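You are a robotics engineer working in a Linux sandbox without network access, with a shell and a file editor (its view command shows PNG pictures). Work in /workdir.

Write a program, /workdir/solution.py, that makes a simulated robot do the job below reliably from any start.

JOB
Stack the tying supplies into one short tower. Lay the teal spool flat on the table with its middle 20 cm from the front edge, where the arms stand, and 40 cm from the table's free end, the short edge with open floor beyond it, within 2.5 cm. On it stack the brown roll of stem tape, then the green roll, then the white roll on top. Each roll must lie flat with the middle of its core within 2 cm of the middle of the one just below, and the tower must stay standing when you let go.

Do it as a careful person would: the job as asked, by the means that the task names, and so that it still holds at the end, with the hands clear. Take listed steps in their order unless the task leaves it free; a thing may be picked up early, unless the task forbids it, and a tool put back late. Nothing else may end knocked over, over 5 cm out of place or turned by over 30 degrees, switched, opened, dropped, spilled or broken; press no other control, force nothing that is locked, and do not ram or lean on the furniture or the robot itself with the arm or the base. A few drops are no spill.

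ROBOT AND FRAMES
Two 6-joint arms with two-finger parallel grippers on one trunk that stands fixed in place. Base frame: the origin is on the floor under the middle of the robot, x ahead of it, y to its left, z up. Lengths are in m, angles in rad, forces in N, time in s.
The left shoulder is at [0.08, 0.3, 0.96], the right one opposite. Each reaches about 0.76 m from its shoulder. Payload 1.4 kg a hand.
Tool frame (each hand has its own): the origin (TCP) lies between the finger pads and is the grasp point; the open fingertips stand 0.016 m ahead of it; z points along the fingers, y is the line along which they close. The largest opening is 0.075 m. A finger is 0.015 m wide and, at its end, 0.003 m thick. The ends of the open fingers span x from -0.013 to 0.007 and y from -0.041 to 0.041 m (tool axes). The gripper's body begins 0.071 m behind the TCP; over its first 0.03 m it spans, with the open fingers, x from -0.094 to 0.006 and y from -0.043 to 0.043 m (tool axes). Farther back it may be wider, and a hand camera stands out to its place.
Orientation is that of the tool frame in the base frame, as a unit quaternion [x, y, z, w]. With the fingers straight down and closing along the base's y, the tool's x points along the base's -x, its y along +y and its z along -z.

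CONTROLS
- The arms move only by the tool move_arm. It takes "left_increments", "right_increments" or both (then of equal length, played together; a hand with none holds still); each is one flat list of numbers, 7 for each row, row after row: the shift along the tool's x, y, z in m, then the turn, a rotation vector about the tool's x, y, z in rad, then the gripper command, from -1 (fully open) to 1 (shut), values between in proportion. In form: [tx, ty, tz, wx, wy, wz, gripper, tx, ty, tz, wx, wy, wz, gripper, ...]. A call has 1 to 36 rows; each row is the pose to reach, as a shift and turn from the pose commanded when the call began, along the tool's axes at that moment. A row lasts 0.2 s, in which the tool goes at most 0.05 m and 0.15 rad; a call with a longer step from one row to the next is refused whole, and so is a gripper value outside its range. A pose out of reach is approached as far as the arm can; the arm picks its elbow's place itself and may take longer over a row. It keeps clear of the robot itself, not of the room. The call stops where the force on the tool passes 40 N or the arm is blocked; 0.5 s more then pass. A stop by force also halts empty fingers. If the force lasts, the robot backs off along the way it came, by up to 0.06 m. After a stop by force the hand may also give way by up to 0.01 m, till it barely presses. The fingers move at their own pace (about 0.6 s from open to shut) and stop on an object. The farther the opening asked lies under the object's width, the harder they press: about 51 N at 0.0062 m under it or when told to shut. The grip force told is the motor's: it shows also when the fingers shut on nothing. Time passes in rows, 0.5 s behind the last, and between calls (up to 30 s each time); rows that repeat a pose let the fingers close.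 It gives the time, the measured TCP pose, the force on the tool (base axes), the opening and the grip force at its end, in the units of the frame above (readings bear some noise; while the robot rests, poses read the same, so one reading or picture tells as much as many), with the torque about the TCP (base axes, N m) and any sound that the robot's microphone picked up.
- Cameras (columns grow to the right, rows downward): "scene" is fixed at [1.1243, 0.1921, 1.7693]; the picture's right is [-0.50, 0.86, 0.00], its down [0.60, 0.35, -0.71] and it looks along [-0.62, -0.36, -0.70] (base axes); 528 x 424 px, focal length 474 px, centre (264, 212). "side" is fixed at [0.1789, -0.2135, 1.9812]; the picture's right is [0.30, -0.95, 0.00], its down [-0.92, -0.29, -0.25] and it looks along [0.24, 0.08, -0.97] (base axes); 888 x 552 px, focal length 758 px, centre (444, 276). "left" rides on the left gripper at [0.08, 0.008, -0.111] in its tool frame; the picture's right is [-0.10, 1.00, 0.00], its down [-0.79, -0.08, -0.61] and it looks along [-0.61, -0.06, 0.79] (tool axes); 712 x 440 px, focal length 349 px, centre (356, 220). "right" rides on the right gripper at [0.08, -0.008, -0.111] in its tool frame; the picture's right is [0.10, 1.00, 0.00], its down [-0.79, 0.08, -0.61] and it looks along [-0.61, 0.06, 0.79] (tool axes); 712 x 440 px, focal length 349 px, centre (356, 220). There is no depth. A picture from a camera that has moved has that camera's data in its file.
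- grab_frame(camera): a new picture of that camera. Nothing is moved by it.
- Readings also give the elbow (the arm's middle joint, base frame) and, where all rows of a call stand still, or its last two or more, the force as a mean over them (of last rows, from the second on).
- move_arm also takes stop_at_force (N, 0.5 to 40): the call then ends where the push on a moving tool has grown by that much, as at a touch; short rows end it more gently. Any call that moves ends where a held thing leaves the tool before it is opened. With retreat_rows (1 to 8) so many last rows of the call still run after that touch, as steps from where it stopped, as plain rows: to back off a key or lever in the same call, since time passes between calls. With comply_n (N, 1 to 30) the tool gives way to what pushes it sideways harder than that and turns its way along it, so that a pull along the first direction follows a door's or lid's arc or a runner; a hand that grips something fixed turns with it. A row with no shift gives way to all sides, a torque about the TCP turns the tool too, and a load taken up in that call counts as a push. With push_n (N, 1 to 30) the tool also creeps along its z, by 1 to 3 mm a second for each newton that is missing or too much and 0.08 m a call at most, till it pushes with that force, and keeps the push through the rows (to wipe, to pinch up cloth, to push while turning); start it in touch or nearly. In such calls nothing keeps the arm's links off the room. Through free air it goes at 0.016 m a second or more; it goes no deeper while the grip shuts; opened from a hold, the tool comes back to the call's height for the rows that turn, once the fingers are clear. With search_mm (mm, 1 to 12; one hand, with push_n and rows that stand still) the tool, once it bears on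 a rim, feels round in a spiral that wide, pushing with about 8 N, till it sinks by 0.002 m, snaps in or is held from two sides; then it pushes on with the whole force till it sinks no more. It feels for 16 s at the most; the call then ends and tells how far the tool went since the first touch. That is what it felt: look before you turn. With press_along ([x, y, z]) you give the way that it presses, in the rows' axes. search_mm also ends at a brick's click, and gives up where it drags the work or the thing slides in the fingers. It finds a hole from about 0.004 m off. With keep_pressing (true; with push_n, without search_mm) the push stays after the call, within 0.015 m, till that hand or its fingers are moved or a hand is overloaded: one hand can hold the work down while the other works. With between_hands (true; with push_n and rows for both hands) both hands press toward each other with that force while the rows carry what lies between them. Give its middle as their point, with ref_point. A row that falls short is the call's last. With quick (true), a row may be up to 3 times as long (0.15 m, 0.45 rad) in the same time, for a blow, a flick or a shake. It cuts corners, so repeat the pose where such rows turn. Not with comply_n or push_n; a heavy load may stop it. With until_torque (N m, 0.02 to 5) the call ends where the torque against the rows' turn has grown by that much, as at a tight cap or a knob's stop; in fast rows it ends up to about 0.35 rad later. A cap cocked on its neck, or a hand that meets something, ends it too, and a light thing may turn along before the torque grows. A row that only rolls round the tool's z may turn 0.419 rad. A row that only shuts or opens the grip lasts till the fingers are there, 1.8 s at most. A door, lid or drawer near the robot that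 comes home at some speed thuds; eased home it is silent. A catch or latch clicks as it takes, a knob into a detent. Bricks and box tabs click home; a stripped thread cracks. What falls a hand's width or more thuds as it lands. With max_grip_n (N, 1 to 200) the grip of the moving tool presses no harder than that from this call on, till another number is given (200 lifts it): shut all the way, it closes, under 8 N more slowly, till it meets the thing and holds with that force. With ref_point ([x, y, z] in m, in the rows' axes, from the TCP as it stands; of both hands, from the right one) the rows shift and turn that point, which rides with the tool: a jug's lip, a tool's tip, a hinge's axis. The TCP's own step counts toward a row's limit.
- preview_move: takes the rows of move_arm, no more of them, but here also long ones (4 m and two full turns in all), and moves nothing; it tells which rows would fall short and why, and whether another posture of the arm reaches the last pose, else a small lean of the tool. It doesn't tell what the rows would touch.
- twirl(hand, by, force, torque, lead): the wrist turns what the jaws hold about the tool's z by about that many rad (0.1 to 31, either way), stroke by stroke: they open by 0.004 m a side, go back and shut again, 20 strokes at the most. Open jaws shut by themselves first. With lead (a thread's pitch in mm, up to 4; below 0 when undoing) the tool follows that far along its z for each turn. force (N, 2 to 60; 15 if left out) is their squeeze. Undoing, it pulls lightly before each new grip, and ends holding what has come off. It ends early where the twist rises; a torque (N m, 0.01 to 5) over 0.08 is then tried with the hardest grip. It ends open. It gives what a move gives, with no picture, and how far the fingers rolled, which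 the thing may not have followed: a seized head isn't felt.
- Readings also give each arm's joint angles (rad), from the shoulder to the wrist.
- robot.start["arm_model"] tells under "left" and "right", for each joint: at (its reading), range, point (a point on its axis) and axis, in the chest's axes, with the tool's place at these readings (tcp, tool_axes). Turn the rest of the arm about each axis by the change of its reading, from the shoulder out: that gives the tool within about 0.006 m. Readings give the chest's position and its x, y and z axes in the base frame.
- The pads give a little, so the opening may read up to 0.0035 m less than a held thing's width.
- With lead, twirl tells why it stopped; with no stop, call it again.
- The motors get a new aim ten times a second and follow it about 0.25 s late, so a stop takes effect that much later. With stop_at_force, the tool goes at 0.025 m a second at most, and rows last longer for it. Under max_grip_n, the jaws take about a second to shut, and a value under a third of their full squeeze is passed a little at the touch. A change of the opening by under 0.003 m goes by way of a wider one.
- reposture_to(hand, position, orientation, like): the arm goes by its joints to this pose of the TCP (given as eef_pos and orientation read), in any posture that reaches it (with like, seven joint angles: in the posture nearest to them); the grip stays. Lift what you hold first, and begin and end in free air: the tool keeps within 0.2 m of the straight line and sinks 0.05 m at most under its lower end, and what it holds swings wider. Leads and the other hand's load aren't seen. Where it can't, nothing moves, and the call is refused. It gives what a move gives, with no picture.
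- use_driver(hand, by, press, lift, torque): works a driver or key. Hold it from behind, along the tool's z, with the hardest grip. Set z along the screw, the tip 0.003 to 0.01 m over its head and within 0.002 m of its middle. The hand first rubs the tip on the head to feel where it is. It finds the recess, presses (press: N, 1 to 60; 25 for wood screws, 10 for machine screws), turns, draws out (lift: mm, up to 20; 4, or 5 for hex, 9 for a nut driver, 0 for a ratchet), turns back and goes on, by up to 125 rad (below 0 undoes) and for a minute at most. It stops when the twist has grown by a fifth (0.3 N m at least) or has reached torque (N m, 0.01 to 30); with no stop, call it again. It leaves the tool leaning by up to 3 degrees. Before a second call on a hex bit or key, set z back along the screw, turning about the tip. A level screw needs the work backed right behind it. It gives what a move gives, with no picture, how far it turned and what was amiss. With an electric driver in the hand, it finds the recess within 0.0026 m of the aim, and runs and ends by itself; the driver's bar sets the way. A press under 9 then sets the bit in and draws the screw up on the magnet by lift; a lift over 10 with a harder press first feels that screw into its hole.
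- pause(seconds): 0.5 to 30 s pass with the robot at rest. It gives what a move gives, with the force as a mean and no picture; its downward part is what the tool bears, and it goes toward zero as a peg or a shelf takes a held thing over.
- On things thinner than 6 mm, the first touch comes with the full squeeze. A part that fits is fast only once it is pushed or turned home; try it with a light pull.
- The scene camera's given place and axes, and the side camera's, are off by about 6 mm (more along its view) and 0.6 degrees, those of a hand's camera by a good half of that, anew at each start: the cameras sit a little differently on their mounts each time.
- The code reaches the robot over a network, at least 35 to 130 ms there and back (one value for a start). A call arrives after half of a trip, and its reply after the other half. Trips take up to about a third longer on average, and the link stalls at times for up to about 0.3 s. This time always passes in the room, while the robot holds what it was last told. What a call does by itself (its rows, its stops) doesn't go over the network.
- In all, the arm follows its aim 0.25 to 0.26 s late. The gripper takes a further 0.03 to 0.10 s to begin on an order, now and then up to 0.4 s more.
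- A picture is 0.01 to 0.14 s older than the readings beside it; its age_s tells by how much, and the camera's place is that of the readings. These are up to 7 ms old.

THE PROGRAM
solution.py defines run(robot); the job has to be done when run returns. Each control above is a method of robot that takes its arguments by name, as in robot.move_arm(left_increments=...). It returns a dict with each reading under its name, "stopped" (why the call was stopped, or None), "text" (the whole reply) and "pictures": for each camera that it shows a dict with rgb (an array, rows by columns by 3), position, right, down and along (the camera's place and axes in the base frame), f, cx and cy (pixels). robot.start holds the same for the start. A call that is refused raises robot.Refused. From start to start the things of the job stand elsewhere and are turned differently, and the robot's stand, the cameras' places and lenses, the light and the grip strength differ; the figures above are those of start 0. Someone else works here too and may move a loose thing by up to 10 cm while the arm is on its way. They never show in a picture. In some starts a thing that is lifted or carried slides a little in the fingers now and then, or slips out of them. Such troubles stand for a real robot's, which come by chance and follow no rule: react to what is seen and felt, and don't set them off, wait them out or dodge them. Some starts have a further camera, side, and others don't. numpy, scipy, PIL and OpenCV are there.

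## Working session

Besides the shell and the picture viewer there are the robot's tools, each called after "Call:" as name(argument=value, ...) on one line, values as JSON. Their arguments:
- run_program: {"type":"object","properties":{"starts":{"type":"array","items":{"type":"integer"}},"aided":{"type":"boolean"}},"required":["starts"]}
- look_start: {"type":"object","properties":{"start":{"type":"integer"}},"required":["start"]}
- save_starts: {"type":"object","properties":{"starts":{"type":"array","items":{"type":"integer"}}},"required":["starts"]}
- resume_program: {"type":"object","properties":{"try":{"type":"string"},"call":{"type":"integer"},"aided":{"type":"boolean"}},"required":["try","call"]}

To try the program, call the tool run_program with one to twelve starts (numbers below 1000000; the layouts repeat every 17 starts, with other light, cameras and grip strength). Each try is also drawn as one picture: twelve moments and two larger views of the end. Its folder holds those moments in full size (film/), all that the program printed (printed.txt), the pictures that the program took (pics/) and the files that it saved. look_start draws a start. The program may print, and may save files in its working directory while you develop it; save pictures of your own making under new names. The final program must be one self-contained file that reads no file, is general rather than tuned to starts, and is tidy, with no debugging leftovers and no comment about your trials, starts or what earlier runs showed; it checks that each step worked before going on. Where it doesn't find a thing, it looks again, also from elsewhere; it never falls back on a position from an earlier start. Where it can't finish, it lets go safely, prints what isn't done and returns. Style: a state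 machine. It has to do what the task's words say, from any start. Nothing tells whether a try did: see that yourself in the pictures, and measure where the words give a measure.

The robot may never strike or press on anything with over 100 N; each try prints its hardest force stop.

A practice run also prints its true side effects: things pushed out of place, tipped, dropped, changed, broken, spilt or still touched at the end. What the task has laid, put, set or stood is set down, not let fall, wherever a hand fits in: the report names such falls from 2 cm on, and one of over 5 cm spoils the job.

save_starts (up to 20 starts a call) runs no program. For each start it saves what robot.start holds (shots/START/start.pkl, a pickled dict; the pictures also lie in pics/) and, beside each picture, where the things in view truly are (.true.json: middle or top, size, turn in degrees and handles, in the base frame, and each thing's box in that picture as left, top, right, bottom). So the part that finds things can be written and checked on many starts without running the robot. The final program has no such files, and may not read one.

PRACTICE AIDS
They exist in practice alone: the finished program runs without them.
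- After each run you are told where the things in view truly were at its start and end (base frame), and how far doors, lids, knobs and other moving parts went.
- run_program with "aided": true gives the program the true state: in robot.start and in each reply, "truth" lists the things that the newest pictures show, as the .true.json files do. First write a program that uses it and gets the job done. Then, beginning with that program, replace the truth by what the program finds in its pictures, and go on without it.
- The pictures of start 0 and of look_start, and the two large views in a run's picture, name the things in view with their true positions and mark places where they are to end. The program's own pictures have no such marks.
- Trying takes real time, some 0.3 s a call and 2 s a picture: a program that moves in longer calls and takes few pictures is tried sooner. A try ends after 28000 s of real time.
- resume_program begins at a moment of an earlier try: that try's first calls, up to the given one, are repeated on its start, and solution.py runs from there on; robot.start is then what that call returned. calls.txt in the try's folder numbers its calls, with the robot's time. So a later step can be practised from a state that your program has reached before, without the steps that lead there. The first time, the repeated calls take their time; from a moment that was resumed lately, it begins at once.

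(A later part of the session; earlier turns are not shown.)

```bash
cd /workdir && cat build.sh && wc -l src/*.py solution.py && cat src/a_head.py src/b_vision.py
```

```text
#!/bin/sh
# usage: build.sh [dev [noside]]
cd /workdir
cat src/a_head.py src/b_vision.py src/c_arm.py src/d_plan.py src/e_job.py > solution.py
if [ "$1" = dev ]; then cat dev/hooks.py >> solution.py; if [ "$2" = noside ]; then echo "NO_SIDE = True" >> solution.py; else echo "NO_SIDE = False" >> solution.py; fi; fi
python3 -c "import solution" && wc -l solution.py; rm -rf __pycache__
   122 src/a_head.py
   362 src/b_vision.py
   215 src/c_arm.py
   112 src/d_plan.py
   584 src/e_job.py
  1456 solution.py
  2851 total
"""Stack the tying supplies: the teal spool on its spot, then the brown, green and white roll on it.

The program is a state machine (class Job). The fixed cameras tell where the bench's edges and the
things are; the hand cameras guide every touch, since the hands lie somewhat off their readings.
The spool is wider than the gripper, so it is slid with the shut fingertips in its hole. The rolls
are gripped across, carried low and set down.
"""
import re
from copy import copy
from dataclasses import dataclass, replace
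from enum import Enum, auto

import cv2
import numpy as np
from scipy import ndimage, sparse
from scipy.sparse.csgraph import dijkstra
from scipy.spatial.transform import Rotation

UP = np.array([0.0, 0.0, 1.0])

# The job.
FROM_FRONT_EDGE = 0.20
FROM_FREE_END = 0.40
STACK_ORDER = ("brown", "green", "white")
SPOT_AIM, SPOT_LIMIT = 0.010, 0.025        # the spool's distance from its spot: aimed for, allowed
CORE_AIM, CORE_LIMIT = 0.013, 0.020        # a roll's offset from the one below: aimed for, allowed
USUAL_BENCH_HEIGHT = 0.90


@dataclass(frozen=True)
class Shape:
    radius: float
    height: float
    core_radii: tuple
    flange: float = 0.0


SPOOL = Shape(0.052, 0.019, (0.008,), flange=0.0015)
ROLL = Shape(0.033, 0.0127, (0.0127, 0.015))
SHAPES = {"spool": SPOOL, "brown": ROLL, "green": ROLL, "white": ROLL}
NAMES = {"spool": "spool", "brown": "brown roll", "green": "green roll", "white": "white roll"}

# Lightness, red against blue and greenness, as logarithms relative to the bench around the thing.
FACE_TINTS = {"spool": (0.13, -0.39, 0.06), "brown": (-0.37, 0.05, -0.03),
              "green": (-0.35, -0.21, 0.30), "white": (0.43, -0.31, -0.01)}
WALL_TINTS = {"spool": (-0.60, -0.70, 0.17), "brown": (-0.80, 0.21, -0.01),
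              "green": (-0.80, -0.09, 0.33), "white": (-0.10, -0.19, -0.01)}
NEAR_LEEWAYS = (0.5, 0.25, 0.2), (0.35, 0.14, 0.07)         # of the face's tint and of the wall's
FAR_LEEWAYS = (0.15, 0.08, 0.06), (0.8, 0.25, 0.12)


# ---------------------------------------------------------------- geometry

def unit(v):
    return v / np.linalg.norm(v, axis=-1, keepdims=True)


def flat(v):
    """The horizontal part of a vector."""
    return np.asarray(v, float) * (1.0, 1.0, 0.0)


def apart(a, b):
    """The horizontal distance between points."""
    return np.linalg.norm(flat(np.subtract(a, b)), axis=-1)


def at_height(point, z):
    return flat(point) + z * UP


def heading(angle):
    return np.array([np.cos(angle), np.sin(angle), 0.0])


def apart_from_line(points, start, end):
    """The horizontal distance of points from the straight stretch between start and end."""
    way = flat(end - start)
    share = np.clip((points - start) @ way / max(way @ way, 1e-9), 0.0, 1.0)
    return apart(points, start + share[..., None] * way)


def turn(rotation_vector):
    return Rotation.from_rotvec(rotation_vector).as_matrix()


def swing(start, end):
    """The rotation vector that takes one set of axes to another."""
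    return Rotation.from_matrix(end @ start.T).as_rotvec()


def turn_onto(a, b):
    """The shortest rotation that takes unit vector a to unit vector b."""
    axis = np.cross(a, b)
    return turn(axis / max(np.linalg.norm(axis), 1e-9) * angle_between(a, b))


def angle_between(a, b):
    return np.arctan2(np.linalg.norm(np.cross(a, b)), a @ b)


def plane_axes(normal):
    first = unit(np.cross((0.0, 1.0, 0.0), normal))
    return first, np.cross(normal, first)


def compass(normal, count):
    """Unit vectors all round in the plane with this normal."""
    first, second = plane_axes(normal)
    angles = np.linspace(0, 2 * np.pi, count, endpoint=False)[:, None]
    return np.cos(angles) * first + np.sin(angles) * second


def steps(half, step):
    count = int(round(half / step))
    return np.arange(-count, count + 1) * step


def lattice(*axes):
    return np.stack(np.meshgrid(*axes, indexing="ij"), axis=-1)


# ---------------------------------------------------------------- pictures

class View:
    """A picture in logarithmic colour, with its camera and a mask of what can't be seen in it."""

    def __init__(self, picture):
        self.origin = np.array(picture["position"], float)
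        self.axes = Rotation.from_matrix([picture["right"], picture["down"], picture["along"]]).as_matrix()
        self.focal = picture["f"]
        self.centre = np.array([picture["cx"], picture["cy"]]) - 0.5
        self.colour = np.log(cv2.GaussianBlur(np.asarray(picture["rgb"], np.float32), (0, 0), 0.7) + 12.0)
        self.open = np.zeros(self.colour.shape[:2], np.uint8)
        self.open[2:-2, 2:-2] = 1

    def pixels(self, points):
        local = (points - self.origin) @ self.axes.T
        return local[..., :2] / np.maximum(local[..., 2:], 1e-3) * self.focal + self.centre

    def colours(self, pixels):
        return self._lookup(self.colour, pixels, cv2.INTER_LINEAR).reshape(pixels.shape[:-1] + (3,))

    def shows(self, pixels):
        return self._lookup(self.open, pixels, cv2.INTER_NEAREST).reshape(pixels.shape[:-1]) > 0

    @staticmethod
    def _lookup(image, pixels, interpolation):
        table = np.clip(pixels, -1e4, 1e4).reshape(-1, pixels.shape[-2], 2).astype(np.float32)
        return cv2.remap(image, table, None, interpolation)

    def median_colour(self, points):
        pixels = self.pixels(points.reshape(-1, 3))
        shown = self.shows(pixels)
        return np.median(self.colours(pixels)[shown], axis=0) if shown.sum() >= 4 else np.full(3, np.nan)

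    def hide(self, points):
        """Mask the convex body with these corners."""
        hull = cv2.convexHull(np.clip(self.pixels(points), -1e4, 1e4).round().astype(np.int32))
        self.open = cv2.fillConvexPoly(self.open.copy(), hull, 0)

    def without(self, discs, margin):
        """The same view with these discs masked."""
        view = copy(self)
        for disc in discs:
            view.hide(disc.corners(margin))
        return view

    def line_up(self, seen, known):
        """Correct the camera's pose so that a disc seen in the picture lies as it is known to."""
        levelling = turn_onto(seen.normal, known.normal)
        self.origin, self.axes = known.top + levelling @ (self.origin - seen.top), self.axes @ levelling.T

    def trace(self, points, tangents):
        """The pixels of points on an outline, and the outline's normals there."""
        pixels = self.pixels(points)
        along = unit(self.pixels(points + 1e-4 * tangents) - pixels + 1e-12)
        return pixels, along[..., ::-1] * (1, -1)

    def best_shift(self, points, tangents, shifts):
        """Which of these shifts lays an outline on the picture's edges best, and how well."""
        normals = self.trace(points, tangents)[1]
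        pixels = self.pixels(points + shifts[:, None])
        contrast = np.linalg.norm(self.colours(pixels + normals) - self.colours(pixels - normals), axis=-1)
        scores = (contrast / (contrast + 0.1) * self.shows(pixels)).mean(axis=1)
        return shifts[scores.argmax()], scores.max()

    def nearest_edges(self, pixels, normals, span):
        """For each pixel, the way along its normal to the likeliest edge, and that edge's contrast."""
        ways = steps(2 * span + 1, 0.5)
        profile = self.colours(pixels[:, None] + normals[:, None] * ways[:, None])
        contrast = np.linalg.norm(profile[:, 2:] - profile[:, :-2], axis=-1)
        before, here, after, ways = contrast[:, :-2], contrast[:, 1:-1], contrast[:, 2:], ways[2:-2]
        peaks = here * ((here >= before) & (here > after))
        best = np.arange(len(pixels)), (peaks / (peaks + 0.06) * np.exp(-0.5 * (ways / span) ** 2)).argmax(axis=1)
        bend = np.minimum(before[best] - 2 * here[best] + after[best], -1e-6)
        fraction = np.clip(0.25 * (before[best] - after[best]) / bend, -0.25, 0.25)
        return ways[best[1]] + fraction, peaks[best] * self.shows(pixels)

    def fit(self, outline, guess, spread, spans):
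        """Move an outline onto the picture's edges.

        outline(values) gives points and tangents; spread says how far each value may stray from
        its guess, and spans how many pixels to search in each round. Returns the values and the
        share of the visible outline that then lies on an edge.
        """
        values, stiffness = np.array(guess, float), np.diag((2.0 / np.asarray(spread, float)) ** 2)
        for span in spans:
            pixels, normals = self.trace(*outline(values))
            ways, contrast = self.nearest_edges(pixels, normals, span)
            slopes = np.stack([((self.pixels(outline(values + nudge)[0]) - pixels) * normals).sum(axis=1)
                               for nudge in 1e-4 * np.eye(len(values))], axis=1) / 1e-4
            change = np.zeros(len(values))
            for scale in (span, span / 2, span / 3):
                weights = contrast / (contrast + 0.06) / (1 + ((ways - slopes @ change) / scale) ** 2) ** 2
                weighted = slopes.T * weights
                change = np.linalg.solve(weighted @ slopes + stiffness,
                                         weighted @ ways + stiffness @ (guess - values))
            values = values + change
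        on_edge = (np.abs(ways - slopes @ change) < 0.8) & (contrast > 0.02)
        return values, on_edge.sum() / max(self.shows(pixels).sum(), 0.4 * len(pixels))


def tint(colour):
    red, green, blue = np.moveaxis(colour, -1, 0)
    return np.stack([(red + green + blue) / 3, red - blue, green - (red + blue) / 2], axis=-1)


# ---------------------------------------------------------------- finding the discs

WELL_SEEN = 0.55                                # the share of an outline that must lie on edges


@dataclass
class Disc:
    """The spool or a roll: the middle of its top face, that face's normal and how well it was seen.

    Of a covered disc, one with another on or over it, only the near side is looked for.
    """
    shape: Shape
    top: np.ndarray
    normal: np.ndarray
    quality: float = 0.0
    covered: bool = False

    @property
    def bottom(self):
        return self.top - self.shape.height * self.normal

    @property
    def slope(self):
        return angle_between(self.normal, UP)

    def corners(self, margin=0.001):
        rim = compass(self.normal, 24) * (self.shape.radius + margin)
        return np.vstack([self.top + rim + margin * self.normal, self.bottom + rim - margin * self.normal])


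def disc_outline(view, disc):
    """The circles of a disc that face the camera, as a function of its place and slope."""
    shape, eye = disc.shape, view.origin - disc.top
    circles = [(shape.radius, 0.0, 72), (shape.radius, shape.height, 72)]
    if not disc.covered:
        circles += [(radius, 0.0, 32) for radius in shape.core_radii]
    if shape.flange and shape.flange * view.focal / np.linalg.norm(eye) > 1.5:
        circles.append((shape.radius, shape.flange, 72))
    rows = []
    for radius, depth, count in circles:
        angles = np.linspace(0, 2 * np.pi, count, endpoint=False)
        least_facing = 1.5 * radius if depth else -radius if disc.covered else -np.inf
        rows += [(radius, depth, angle) for angle in angles[compass(disc.normal, count) @ eye > least_facing]]
    radii, depths, angles = np.array(rows).T[:, :, None]

    def outline(values):
        normal = unit(np.append(values[3:], 1.0))
        first, second = plane_axes(normal)
        outward = np.cos(angles) * first + np.sin(angles) * second
        return values[:3] + radii * outward - depths * normal, np.cross(normal, outward)

    return outline, np.append(disc.top, disc.normal[:2] / disc.normal[2])


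def fit_disc(view, disc, spread, slope_spread, spans):
    outline, guess = disc_outline(view, disc)
    values, quality = view.fit(outline, guess, (*spread, slope_spread, slope_spread), spans)
    return replace(disc, top=values[:3], normal=unit(np.append(values[3:], 1.0)), quality=quality)


def fit_near_disc(view, disc):
    """The whole pose of a disc close to a hand's camera."""
    fits = [fit_disc(view, disc, (0.05, 0.05, 0.05), 0.3, spans)
            for spans in ((8, 6, 4, 3, 2, 2, 1.5, 1.5), (3, 3, 2, 2, 1.5, 1.5))]
    return max(fits, key=lambda fitted: fitted.quality)


def fit_flat_disc(view, disc, height_spread=1e-4):
    """The place of a disc that is taken to lie flat."""
    return fit_disc(view, disc, (0.1, 0.1, height_spread), 1e-4, (1.5, 1.5, 1, 1))


def circle_kernel(radius, step, width):
    way = steps(radius + 3 * width, step)
    spots = way[None, :] + 1j * way[:, None]
    weights = np.exp(-0.5 * ((np.abs(spots) - radius) / width) ** 2)
    return weights / weights.sum() * np.exp(2j * np.angle(spots))


def round_things(view, shape, middle, normal, half, step=0.0015, width=0.002):
    """Discs whose top faces lie in this plane, found by edges that run round in circles."""
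    first, second = plane_axes(normal)
    way = steps(half + shape.radius, step)
    plane = middle + way[None, :, None] * first + way[:, None, None] * second
    pixels = view.pixels(plane)
    image = view.colours(pixels)
    slope = (cv2.Sobel(image, cv2.CV_32F, 1, 0) + 1j * cv2.Sobel(image, cv2.CV_32F, 0, 1)) / 8
    strength = cv2.GaussianBlur((np.abs(slope) ** 2).sum(axis=2), (0, 0), width / step)
    grain = ((slope ** 2).sum(axis=2) * view.shows(pixels) / (strength + 0.02 ** 2)).astype(np.complex64)
    radii = (shape.radius, np.mean(shape.core_radii)) if shape == ROLL else (shape.radius,)
    score = 1.0
    for radius in radii:
        kernel = circle_kernel(radius, step, width)
        match = cv2.filter2D(grain.real, -1, kernel.real) + cv2.filter2D(grain.imag, -1, kernel.imag)
        score = score * np.maximum(match, 0) ** (1 / len(radii))
    peaks = (score > 0.25) & (score == ndimage.maximum_filter(score, int(0.02 / step)))
    peaks &= np.linalg.norm(plane - middle, axis=2) < half
    return [Disc(shape, top, normal, quality) for top, quality in zip(plane[peaks], score[peaks])]


def bench_colour_around(view, foot):
    ring = compass(UP, 48)
    return view.median_colour(np.array([foot + radius * ring for radius in (0.06, 0.075, 0.09)]))


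def wall_points(view, disc):
    """Points halfway up the part of a disc's wall that faces the camera."""
    ring = compass(disc.normal, 48)
    return (disc.top + disc.bottom) / 2 + disc.shape.radius * ring[np.argsort(ring @ (disc.top - view.origin))[:16]]


def kind_of(view, disc, bench_colour, near=False):
    """Which thing a disc is by its colour (or None), and by how much that colour misses.

    From afar the wall is only a pixel or two high; from near, at a slant, the face may glare.
    """
    face = tint(view.median_colour(disc.top + (disc.shape.radius - 0.008) * compass(disc.normal, 48)) - bench_colour)
    wall = tint(view.median_colour(wall_points(view, disc)) - bench_colour)
    face_leeway, wall_leeway = NEAR_LEEWAYS if near else FAR_LEEWAYS
    misses = {kind: np.linalg.norm(np.nan_to_num([(face - FACE_TINTS[kind]) / face_leeway,
                                                  (wall - WALL_TINTS[kind]) / wall_leeway], nan=1.5))
              for kind, shape in SHAPES.items() if shape == disc.shape}
    kind = min(misses, key=misses.get)
    return (kind if misses[kind] < 4.5 else None), misses[kind]


def far_sightings(view, bench_height):
    """(merit, kind, disc) for all that looks like one of the things from afar, taken to lie on the bench."""
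    sightings = []
    for shape in (SPOOL, ROLL):
        for rough in round_things(view, shape, np.array([0.5, 0.0, bench_height + shape.height]), UP, 0.5):
            if rough.quality > 0.5:
                disc = fit_flat_disc(view, rough)
                kind, miss = kind_of(view, disc, bench_colour_around(view, disc.bottom))
                if kind and disc.quality > 0.35:
                    sightings.append((min(disc.quality, rough.quality) - 0.1 * miss, kind, disc))
    return sightings


def follow_disc(view, disc):
    """A disc close to a hand's camera that may have shifted a little in the picture, or None."""
    outline, values = disc_outline(view, disc)
    shifts = lattice(steps(0.009, 0.00075), steps(0.009, 0.00075), steps(0.009, 0.003)).reshape(-1, 3) @ view.axes
    shift = view.best_shift(*outline(values), shifts)[0]
    fitted = fit_near_disc(view, replace(disc, top=disc.top + shift))
    return fitted if fitted.quality > WELL_SEEN else None


def follow_covered_disc(view, kind, disc, bench_height):
    """A flat disc of known height within a tower, told from its neighbours by its wall's colour, or None."""
    disc = replace(disc, normal=UP, covered=True)
    shifts = lattice(steps(0.018, 0.001), steps(0.018, 0.001), [0.0]).reshape(-1, 3)
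    walls = np.median(view.colours(view.pixels(wall_points(view, disc) + shifts[:, None])), axis=1)
    walls = tint(walls - bench_colour_around(view, at_height(disc.top, bench_height)))
    misses = {other: np.linalg.norm((walls - WALL_TINTS[other]) / NEAR_LEEWAYS[1], axis=1) for other in SHAPES}
    shifts = shifts[misses[kind] == np.min(list(misses.values()), axis=0)]
    if not len(shifts):
        return None
    outline, values = disc_outline(view, disc)
    fitted = fit_flat_disc(view, replace(disc, top=disc.top + view.best_shift(*outline(values), shifts)[0]))
    return fitted if fitted.quality > WELL_SEEN else None


def find_near_disc(view, kind, expected, half, bench_height):
    """A thing within half of where it is expected, in a hand's view of uncertain height and slope, or None."""
    sideways = unit(np.cross(UP, view.axes[2]))
    camera_slopes = [turn(pitch * sideways) for pitch in np.radians((-4, 0, 4))]
    as_expected = [(slope @ (expected.top - view.origin), slope @ expected.normal) for slope in camera_slopes]
    leaning = [(expected.top - view.origin, unit(UP + steepness * way))
               for steepness in (0.2, 0.4) for way in compass(UP, 8)]
    for planes in (as_expected, leaning) if expected.shape == ROLL and half < 0.1 else (as_expected,):
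        roughs = [rough for way, normal in planes for scale in (0.9, 1.0, 1.1)
                  for rough in round_things(view, expected.shape, view.origin + scale * way, normal, half)]
        best, best_merit = None, 0.0
        for rough in sorted(roughs, key=lambda disc: -disc.quality)[:10]:
            disc = fit_near_disc(view, replace(rough, covered=expected.covered))
            around = bench_colour_around(view, disc.top - (expected.top[2] - bench_height) * UP)
            seen_kind, miss = kind_of(view, disc, around, near=True)
            likely = disc.quality > WELL_SEEN and (disc.shape == ROLL or disc.slope < np.radians(9))
            if seen_kind == kind and likely and disc.quality - 0.1 * miss > best_merit:
                best, best_merit = disc, disc.quality - 0.1 * miss
        if best:
            return best
    return None


# ---------------------------------------------------------------- finding the bench

def like_bench(colours, bench_colour):
    return (np.abs(tint(colours - bench_colour)) < (0.5, 0.2, 0.06)).all(axis=-1)


def find_edge(view, inside, angles, along, reach, least_length):
    """The first long straight border met on going outward over the bench from the point inside.

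    Tries the given directions outward; along gives the stretch of the border to examine, to the
    left of that direction. Returns the direction's angle and the distance, or None.
    """
    ways, spacing = np.arange(0.0, reach, 0.002), abs(along[1] - along[0])
    bench_colour = bench_colour_around(view, inside)
    merits = np.zeros((len(angles), len(ways) - 4))
    for row, angle in enumerate(angles):
        points = inside + ways[:, None, None] * heading(angle) + along[:, None] * heading(angle + np.pi / 2)
        pixels = view.pixels(points)
        colours, shown = ndimage.uniform_filter1d(view.colours(pixels), 5, axis=1), view.shows(pixels)
        usable = ndimage.minimum_filter1d(shown[:-4] & shown[4:], 5, axis=1)
        usable &= np.roll(like_bench(colours[:-4], bench_colour), 3, axis=0)
        contrast = np.linalg.norm(colours[4:] - colours[:-4], axis=2)
        lengthwise = np.linalg.norm(np.gradient(colours[2:-2], axis=1), axis=2) * 0.008 / spacing
        sharp = usable & (contrast == ndimage.maximum_filter1d(contrast, 5, axis=0))
        sharp &= contrast > np.maximum(0.06, 3 * ndimage.uniform_filter(lengthwise, 3))
        count = ndimage.maximum_filter1d(sharp, 3, axis=0).sum(axis=1)
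        enough = (count * spacing > least_length) & (count > 0.5 * usable.sum(axis=1))
        merits[row] = enough * (np.minimum(contrast, 0.15) * sharp).sum(axis=1)
    best = merits.max(axis=0)
    peaks = np.flatnonzero((best > 0) & (best == ndimage.maximum_filter1d(best, 5)))
    if not len(peaks):
        return None
    peaks = peaks[ways[peaks] < ways[peaks[0]] + 0.04]
    first = peaks[best[peaks] > 0.6 * best[peaks].max()][0]

    def outline(values):
        tangent = heading(values[0] + np.pi / 2)
        return inside + values[1] * heading(values[0]) + along[:, None] * tangent, np.tile(tangent, (len(along), 1))

    guess = np.array([angles[merits[:, first].argmax()], ways[first + 2]])
    return view.fit(outline, guess, (0.03, 0.005), (1.5, 1, 1))[0]


def bench_ends_at(view, inside, edge, along):
    """Whether the bench's colour is gone for good beyond this border."""
    axes = [heading(edge[0]), heading(edge[0] + np.pi / 2)]
    bench = view.median_colour(inside + lattice(edge[1] - np.arange(0.01, 0.05, 0.01), along) @ axes)
    pixels = view.pixels(inside + lattice(edge[1] + np.arange(0.01, 0.2, 0.01), along) @ axes)
    alike = (np.abs(tint(view.colours(pixels) - bench)) < (0.2, 0.05, 0.04)).all(axis=-1)
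    return alike[view.shows(pixels)].sum() < 0.25 * view.shows(pixels).sum()


def measure_bench(view, foot):
    """How a point on the bench lies to its edges: (forward angle, way to the front, way to the end).

    The way to the free end is measured to the left, so it is negative for an end on the right.
    What the picture doesn't show is NaN.
    """
    front = find_edge(view, foot, np.pi + np.radians(steps(15, 0.5)), np.arange(-0.1, 0.45, 0.005), 0.45, 0.15)
    if front is None:
        return np.full(3, np.nan)
    forward, to_front = front[0] - np.pi, front[1]
    for side in (1, -1):
        stretch = -side * (np.arange(0.01, 0.35, 0.004) - to_front)
        end = find_edge(view, foot, forward + side * np.pi / 2 + np.radians(steps(2, 0.5)), stretch, 0.7, 0.08)
        if end is not None and bench_ends_at(view, foot, end, stretch):
            return np.array([forward, to_front, side * end[1]])
    return np.array([forward, to_front, np.nan])
```

```bash
cd /workdir && cat src/c_arm.py src/d_plan.py
```

```text
# ---------------------------------------------------------------- the arms

OPEN, SHUT = -1.0, 1.0
GRIP_FORCE = 25
TIP = np.array([0.0066, 0.0, 0.016])            # tool frame: the fingers' lowest edge when they lean forward
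WRIST = np.array([-0.044, 0.0, -0.2403])        # tool frame: the first joint of the wrist
HAND_CAMERA = np.array([0.08, 0.0, -0.111])
LONGEST_STRETCH = 0.508                         # from the shoulder to the wrist
USUAL_LEAN = np.radians(33)                     # of the fingers from straight down; more of it reaches farther
SLIDING_LEAN = np.radians(42)                   # the shut fingertips then wedge into a hole evenly
LOWEST_LEAN = np.radians(49)                    # with more, the camera comes too near the bench
UTMOST_LEAN = np.radians(60)
LONGEST_LEAD = 0.018                            # of the aim over the fingertips: bounds what they press with
NEAREST_RAY = np.radians(11)                    # how far ahead of the fingers' line the hand's camera starts to see
ROW_TURN = 0.12


class Trouble(Exception):
    """A step didn't work as it should."""


def hand_axes(yaw, lean):
    """The tool's axes when the hand faces yaw and its fingers lean forward from straight down."""
    return turn(yaw * UP) @ turn((0.0, -lean, 0.0)) @ np.diag([-1.0, 1.0, -1.0])


def facing(axes):
    return unit(flat(axes[:, 2] - axes[:, 0]))


def yaw_of(axes):
    return np.arctan2(*facing(axes)[1::-1])


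def lean_of(axes):
    return np.arctan2(axes[:, 2] @ facing(axes), -axes[2, 2])


def finger_edges(opening):
    """Points and tangents along the fingertips' edges, in the tool frame."""
    edges = [((-0.0053, 0.0, 0.016), (-0.028, 0.0, -0.014), 14), ((0.0066, 0.0, 0.016), (-0.0053, 0.0, 0.016), 5),
             ((0.0066, 0.0026, 0.016), (0.0066, 0.0057, -0.001), 14),
             ((0.0066, 0.0003, 0.016), (0.0066, 0.0023, 0.016), 3)]
    points = np.vstack([np.linspace(start, end, 2 * count + 1)[1::2] for start, end, count in edges])
    tangents = np.vstack([np.tile(np.subtract(end, start), (count, 1)) for start, end, count in edges])
    points[:, 1] += opening / 2
    return np.vstack([points, points * (1, -1, 1)]), unit(np.vstack([tangents, tangents * (1, -1, 1)]))


def gripper_bodies(opening):
    """The corners of convex bodies that cover the fingers and the gripper, in the tool frame."""
    sections = [lattice((back, 0.0076), (opening / 2 - 0.001, opening / 2 + thickness), (z,)).reshape(-1, 3)
                for back, thickness, z in ((-0.0065, 0.004, 0.017), (-0.021, 0.008, -0.002), (-0.062, 0.042, -0.062))]
    finger = [np.vstack(sections[:2]), np.vstack(sections[1:])]
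    palm = lattice((-0.094, 0.008), (-0.08, 0.08), (-0.1, -0.058)).reshape(-1, 3)
    return finger + [part * (1, -1, 1) for part in finger] + [palm]


class Arm:
    """One arm. Its poses are those of the fingertips, corrected by what its camera has shown."""

    def __init__(self, robot, side):
        self.robot, self.side, self.reading = robot, side, robot.start
        joints = np.array(robot.start["arm_model"][side]["point"]) + robot.start["chest position"]
        self.pivot, self.shoulder_offset = at_height(joints[0], joints[1][2]), apart(joints[0], joints[1])
        self.outward = np.sign(self.pivot[1])
        self.grip = OPEN
        self.aim, self.aim_axes = self.read("eef_pos"), self.read_axes
        self.level, self.bias, self.corrected = np.eye(3), np.zeros(3), False
        self.camera_error = None

    def read(self, name):
        return np.array(self.reading[f"{self.side}_{name}"], float)

    @property
    def read_axes(self):
        return Rotation.from_quat(self.read("orientation")).as_matrix()

    @property
    def axes(self):
        return self.level @ self.read_axes

    @property
    def centre(self):
        return self.read("eef_pos") + self.bias

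    @property
    def tip(self):
        return self.centre + self.axes @ TIP

    @property
    def aimed_tip(self):
        return self.aim + self.bias + self.level @ self.aim_axes @ TIP

    @property
    def opening(self):
        return float(self.read("opening"))

    @property
    def holds(self):
        return self.grip == SHUT and self.opening > 0.008

    def bearing(self, point):
        way = point - self.pivot
        return np.arctan2(way[1], way[0])

    def reaches(self, tip, axes):
        wrist = tip - self.bias + self.level.T @ axes @ (WRIST - TIP) - self.pivot
        return np.hypot(apart(wrist, 0) - self.shoulder_offset, wrist[2]) < LONGEST_STRETCH

    def within_reach(self, tip, axes):
        """These axes, leaning as much farther forward as the arm needs to reach this point."""
        sideways = np.cross(facing(axes), UP)
        for extra in np.arange(0.0, UTMOST_LEAN - lean_of(axes), 0.005):
            leaned = turn(extra * sideways) @ axes
            if self.reaches(tip, leaned):
                return leaned
        raise Trouble(f"the {self.side} arm can't reach that far")

    def least_lean(self, tip, yaw):
        """The usual lean or as much more as the arm needs to reach this point, or infinity."""
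        leans = np.arange(USUAL_LEAN, UTMOST_LEAN, 0.01)
        return next((lean for lean in leans if self.reaches(tip, hand_axes(yaw, lean))), np.inf)

    def axes_towards(self, tip, lean):
        """The hand's axes for reaching straight out to this point, with this lean or as much more as it takes."""
        return self.within_reach(tip, hand_axes(self.bearing(tip), lean))

    def go(self, *poses, pace=0.035):
        """Aim at (tip, axes) poses one after another, in straight lines, pace metres a row."""
        path = [(self.aim, self.aim_axes)]
        for tip, axes in poses:
            axes, (start, start_axes) = self.within_reach(tip, axes), path[-1]
            way, turning = tip - axes @ TIP - self.bias - start, swing(start_axes, self.level.T @ axes)
            count = int(max(np.linalg.norm(way) / pace, np.linalg.norm(turning) / ROW_TURN)) + 1
            path += [(start + way * share, turn(turning * share) @ start_axes)
                     for share in np.arange(1, count + 1) / count]
        for first in range(1, len(path), 36):
            self.send(path[first:first + 36])

    def send(self, path, **options):
        """Play one row for each aim of the path."""
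        rows = [(*(self.aim_axes.T @ (aim - self.aim)), *(self.aim_axes.T @ swing(self.aim_axes, axes)), self.grip)
                for aim, axes in path]
        self.reading = self.robot.move_arm(**{f"{self.side}_increments": np.ravel(rows).tolist()}, **options)
        self.aim, self.aim_axes = path[-1]
        missed = re.findall(r"row (\d+)", "".join(re.findall(r"out of reach.*", self.reading["text"])))
        fault = self.reading["stopped"] or (str(len(path)) in missed and "its aim is out of reach")
        if fault:
            self.aim, self.aim_axes = self.read("eef_pos"), self.read_axes
            raise Trouble(f"the {self.side} arm fell short: {fault}")

    def nudge(self, shift, pace=0.005):
        """Shift the aim, keeping the lead that it has over the soft joints."""
        self.go((self.aimed_tip + shift, self.level @ self.aim_axes), pace=pace)

    def near(self, tip, tolerance):
        """Whether the fingertips are at this point; their height is harder to hit and counts less."""
        return np.linalg.norm((tip - self.tip) * (1.0, 1.0, 0.7)) < tolerance

    def close_in(self, tip, tolerance=0.0018):
        """Take up what the joints' friction has left of the way to a point."""
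        for _ in range(4):
            if self.near(tip, tolerance):
                return
            if np.linalg.norm(self.aimed_tip - self.tip) > LONGEST_LEAD:
                raise Trouble(f"the {self.side} hand is held up")
            self.nudge(0.7 * (tip - self.tip))

    def settle(self, tip, axes, tolerance=0.0018, pace=0.015):
        self.go((tip, axes), pace=pace)
        self.close_in(tip, tolerance)

    def sink(self, height):
        """Lower the fingertips straight down to this height, or until something bears them."""
        for _ in range(4):
            drop = min(self.tip[2] - height + 0.001, LONGEST_LEAD - self.tip[2] + self.aimed_tip[2])
            if drop > 0.0018:
                self.nudge(-drop * UP)

    def set_grip(self, grip):
        self.grip = grip
        self.send([(self.aim, self.aim_axes)] * 2, max_grip_n=GRIP_FORCE)

    def look(self):
        """A view from the hand's camera with the gripper masked."""
        picture = self.robot.grab_frame(camera=self.side)["pictures"][self.side]
        view = View(picture)
        mount = self.read_axes.T @ (view.origin - self.read("eef_pos"))
        view.origin, view.axes = self.centre + self.axes @ mount, view.axes @ self.level.T
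        if self.camera_error is None and self.grip == OPEN:
            self.find_fingertips(view)
        if self.camera_error is not None:
            view.origin = view.origin - self.axes @ self.camera_error
        for body in gripper_bodies(self.opening):
            view.hide(self.centre + body @ self.axes.T)
        return view

    def find_fingertips(self, view):
        """Learn how the camera sits on its mount from where it shows the fingertips."""
        points, tangents = finger_edges(self.opening)
        points, tangents = self.centre + points @ self.axes.T, tangents @ self.axes.T
        shifts = lattice(steps(0.008, 0.0005), steps(0.008, 0.0005), steps(0.008, 0.002)).reshape(-1, 3) @ view.axes
        rough = view.best_shift(points, tangents, shifts)[0]
        shift, quality = view.fit(lambda values: (points + values, tangents), rough, (0.02,) * 3, (2, 1.5, 1.5))
        if quality > 0.6:
            self.camera_error = self.axes.T @ shift

    def correct(self, seen, known):
        """Take on the correction under which a disc just seen lies as it is known to."""
        levelling = turn_onto(seen.normal, known.normal)
        self.bias = self.bias + known.top - self.centre - levelling @ (seen.top - self.centre)
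        self.level, self.corrected = levelling @ self.level, True


# ---------------------------------------------------------------- planning

CELL = 0.005
WANTED_GAP = 0.025                              # kept free round a thing that is slid, where there is room
FLAT = np.radians(7)                            # a disc that slopes more leans on something
BLOCKED = 1e4

# The hand's low parts in the tool frame with their radii: the open fingers' outer edges and the camera.
LOW_PARTS = np.array([(0.0066, 0.04, 0.016, 0.001), (-0.005, 0.04, 0.016, 0.001), (0.0066, 0.043, 0.0, 0.001),
                      (0.0066, 0.052, -0.025, 0.001), (0.0066, 0.078, -0.06, 0.001), (*HAND_CAMERA, 0.016)])
LOW_PARTS = np.vstack([LOW_PARTS, LOW_PARTS * (1, -1, 1, 1)])


class Bench:
    """The bench's top round the spool's spot: its edges, and where pictures have shown it bare."""

    def __init__(self, spot, forward, end_side):
        self.spot = spot
        offsets = lattice(steps(0.22, CELL), steps(0.45, CELL))
        self.cells = spot + offsets @ np.array([heading(forward), heading(forward + np.pi / 2)])
        self.to_edge = np.minimum(FROM_FRONT_EDGE + offsets[..., 0], FROM_FREE_END - end_side * offsets[..., 1])
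        self.bare, self.to_clutter = {}, None

    def note(self, camera, view, discs):
        """Mark as bare what this view shows in the bench's colour or as one of the job's own discs."""
        pixels = view.pixels(self.cells)
        colour = view.median_colour(self.cells[(apart(self.cells, self.spot) < 0.2) & (self.to_edge > 0)])
        self.bare[camera] = view.shows(pixels) & (like_bench(view.colours(pixels), colour)
                                                  | ~view.without(discs, 0.008).shows(pixels))
        bare = np.any(list(self.bare.values()), axis=0) | (self.to_edge < 0.015)
        self.to_clutter = ndimage.distance_transform_edt(bare) * CELL

    def nearest_cell(self, point):
        return np.unravel_index(apart(self.cells, point).argmin(), self.to_edge.shape)

    def gaps(self, shape, others):
        """The room round a disc on each cell: to other discs and the edges, and to the clutter."""
        gaps = [apart(self.cells, other.top) - other.shape.radius - shape.radius for other in others]
        return np.min(gaps + [self.to_edge - 0.6 * shape.radius], axis=0), self.to_clutter - shape.radius

    def route(self, arm, disc, others, end_costs):
        """The cheapest way for an arm to slide a disc: its cost, its points and its narrowest gap."""
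        start = self.nearest_cell(disc.top)
        gaps, clutter_gaps = self.gaps(disc.shape, others)
        stretch = apart(self.cells, arm.pivot)
        costs = (1 + 30 * np.maximum(1 - gaps / WANTED_GAP, 0) ** 2 + 50 * np.maximum(stretch - 0.58, 0)
                 + 30 * np.clip(1 - clutter_gaps / WANTED_GAP, 0, 1.2) ** 2
                 + BLOCKED * ((gaps < min(0.003, gaps[start] - 0.001)) | (stretch > 0.665) | (stretch < 0.22)))
        numbers = np.arange(costs.size).reshape(costs.shape)
        hops = ((0, 1), (1, 0), (1, 1), (1, -1), (1, 2), (2, 1), (1, -2), (2, -1))
        froms = np.tile(numbers[2:-2, 2:-2].ravel(), (len(hops), 1))
        tos = froms + (np.array(hops) @ (costs.shape[1], 1))[:, None]
        weights = np.linalg.norm(hops, axis=1)[:, None] * (costs.flat[froms] + costs.flat[tos]) / 2
        graph = sparse.csr_matrix((weights.ravel(), (froms.ravel(), tos.ravel())), shape=(costs.size, costs.size))
        totals, previous = dijkstra(graph, directed=False, indices=numbers[start], return_predecessors=True)
        totals = totals + end_costs.ravel()
        way = [totals.argmin()]
        while previous[way[0]] >= 0:
            way.insert(0, previous[way[0]])
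        cost = totals[way[-1]] if len(way) > 1 else np.inf
        return cost, self.cells.reshape(-1, 3)[way], np.minimum(gaps, clutter_gaps).flat[way].min()


def hand_gap(tip, axes, discs):
    """How far the open hand keeps from these discs, beside or above them."""
    points, radii = tip + (LOW_PARTS[:, :3] - TIP) @ axes.T, LOW_PARTS[:, 3]
    return min((np.maximum(apart(points, disc.top) - disc.shape.radius, points[:, 2] - disc.top[2]) - radii).min()
               for disc in discs)


def stand_off(disc, height, axes):
    """How far short of a disc's middle fingertips at this height must stay for their camera to see all of it."""
    camera = axes @ (HAND_CAMERA - TIP)
    unseen = (height + camera[2] - disc.bottom[2]) * np.tan(lean_of(axes) + NEAREST_RAY)
    return unseen + disc.shape.radius - apart(camera, 0)


def grip_point(roll, yaw, bench):
    """Where the fingertips go to grip a roll across its middle, and nothing that it lies on."""
    on_bench = roll.bottom[2] < bench.spot[2] + 0.003
    return roll.bottom - 0.003 * heading(yaw) + (0.0018 if on_bench else 0.0035) * UP


def plan_grip(arms, bench, roll, others, foot):
    """The best (arm, axes) to pick up a roll and set it down at foot, or None."""
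    options = []
    for arm in arms:
        lean_there = arm.least_lean(foot + 0.01 * UP, arm.bearing(foot))
        for offset in np.radians(steps(50, 10)):
            yaw = arm.bearing(roll.top) + offset
            tip = grip_point(roll, yaw, bench)
            lean = max(arm.least_lean(tip, yaw), min(lean_there - np.radians(4), LOWEST_LEAN))
            if lean > LOWEST_LEAN or np.isinf(lean_there) or apart(tip, arm.pivot) < 0.25:
                continue
            axes = hand_axes(yaw, lean)
            gap = min(hand_gap(tip - back * (heading(yaw) - 0.9 * UP), axes, others) for back in (0.0, 0.01, 0.02))
            clutter_gap = min(bench.to_clutter[bench.nearest_cell(tip + side * axes[:, 1])] for side in (-0.04, 0.04))
            if gap > 0.004:
                cost = 0.3 * abs(offset) + lean + 40 * max(0.014 - gap, 0) + 25 * max(0.012 - clutter_gap, 0)
                options.append((cost + lean_there / 2 + 0.3 * apart(tip, arm.pivot), arm, axes))
    return min(options, key=lambda option: option[0])[1:] if options else None


def agreed(values, tolerance=0.012):
    """The mean of the two closest values if they agree, else NaN."""
    values = np.sort([value for value in values if np.isfinite(value)])
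    if len(values) < 2 or np.diff(values).min() > tolerance:
        return np.nan
    first = np.diff(values).argmin()
    return values[first:first + 2].mean()
```

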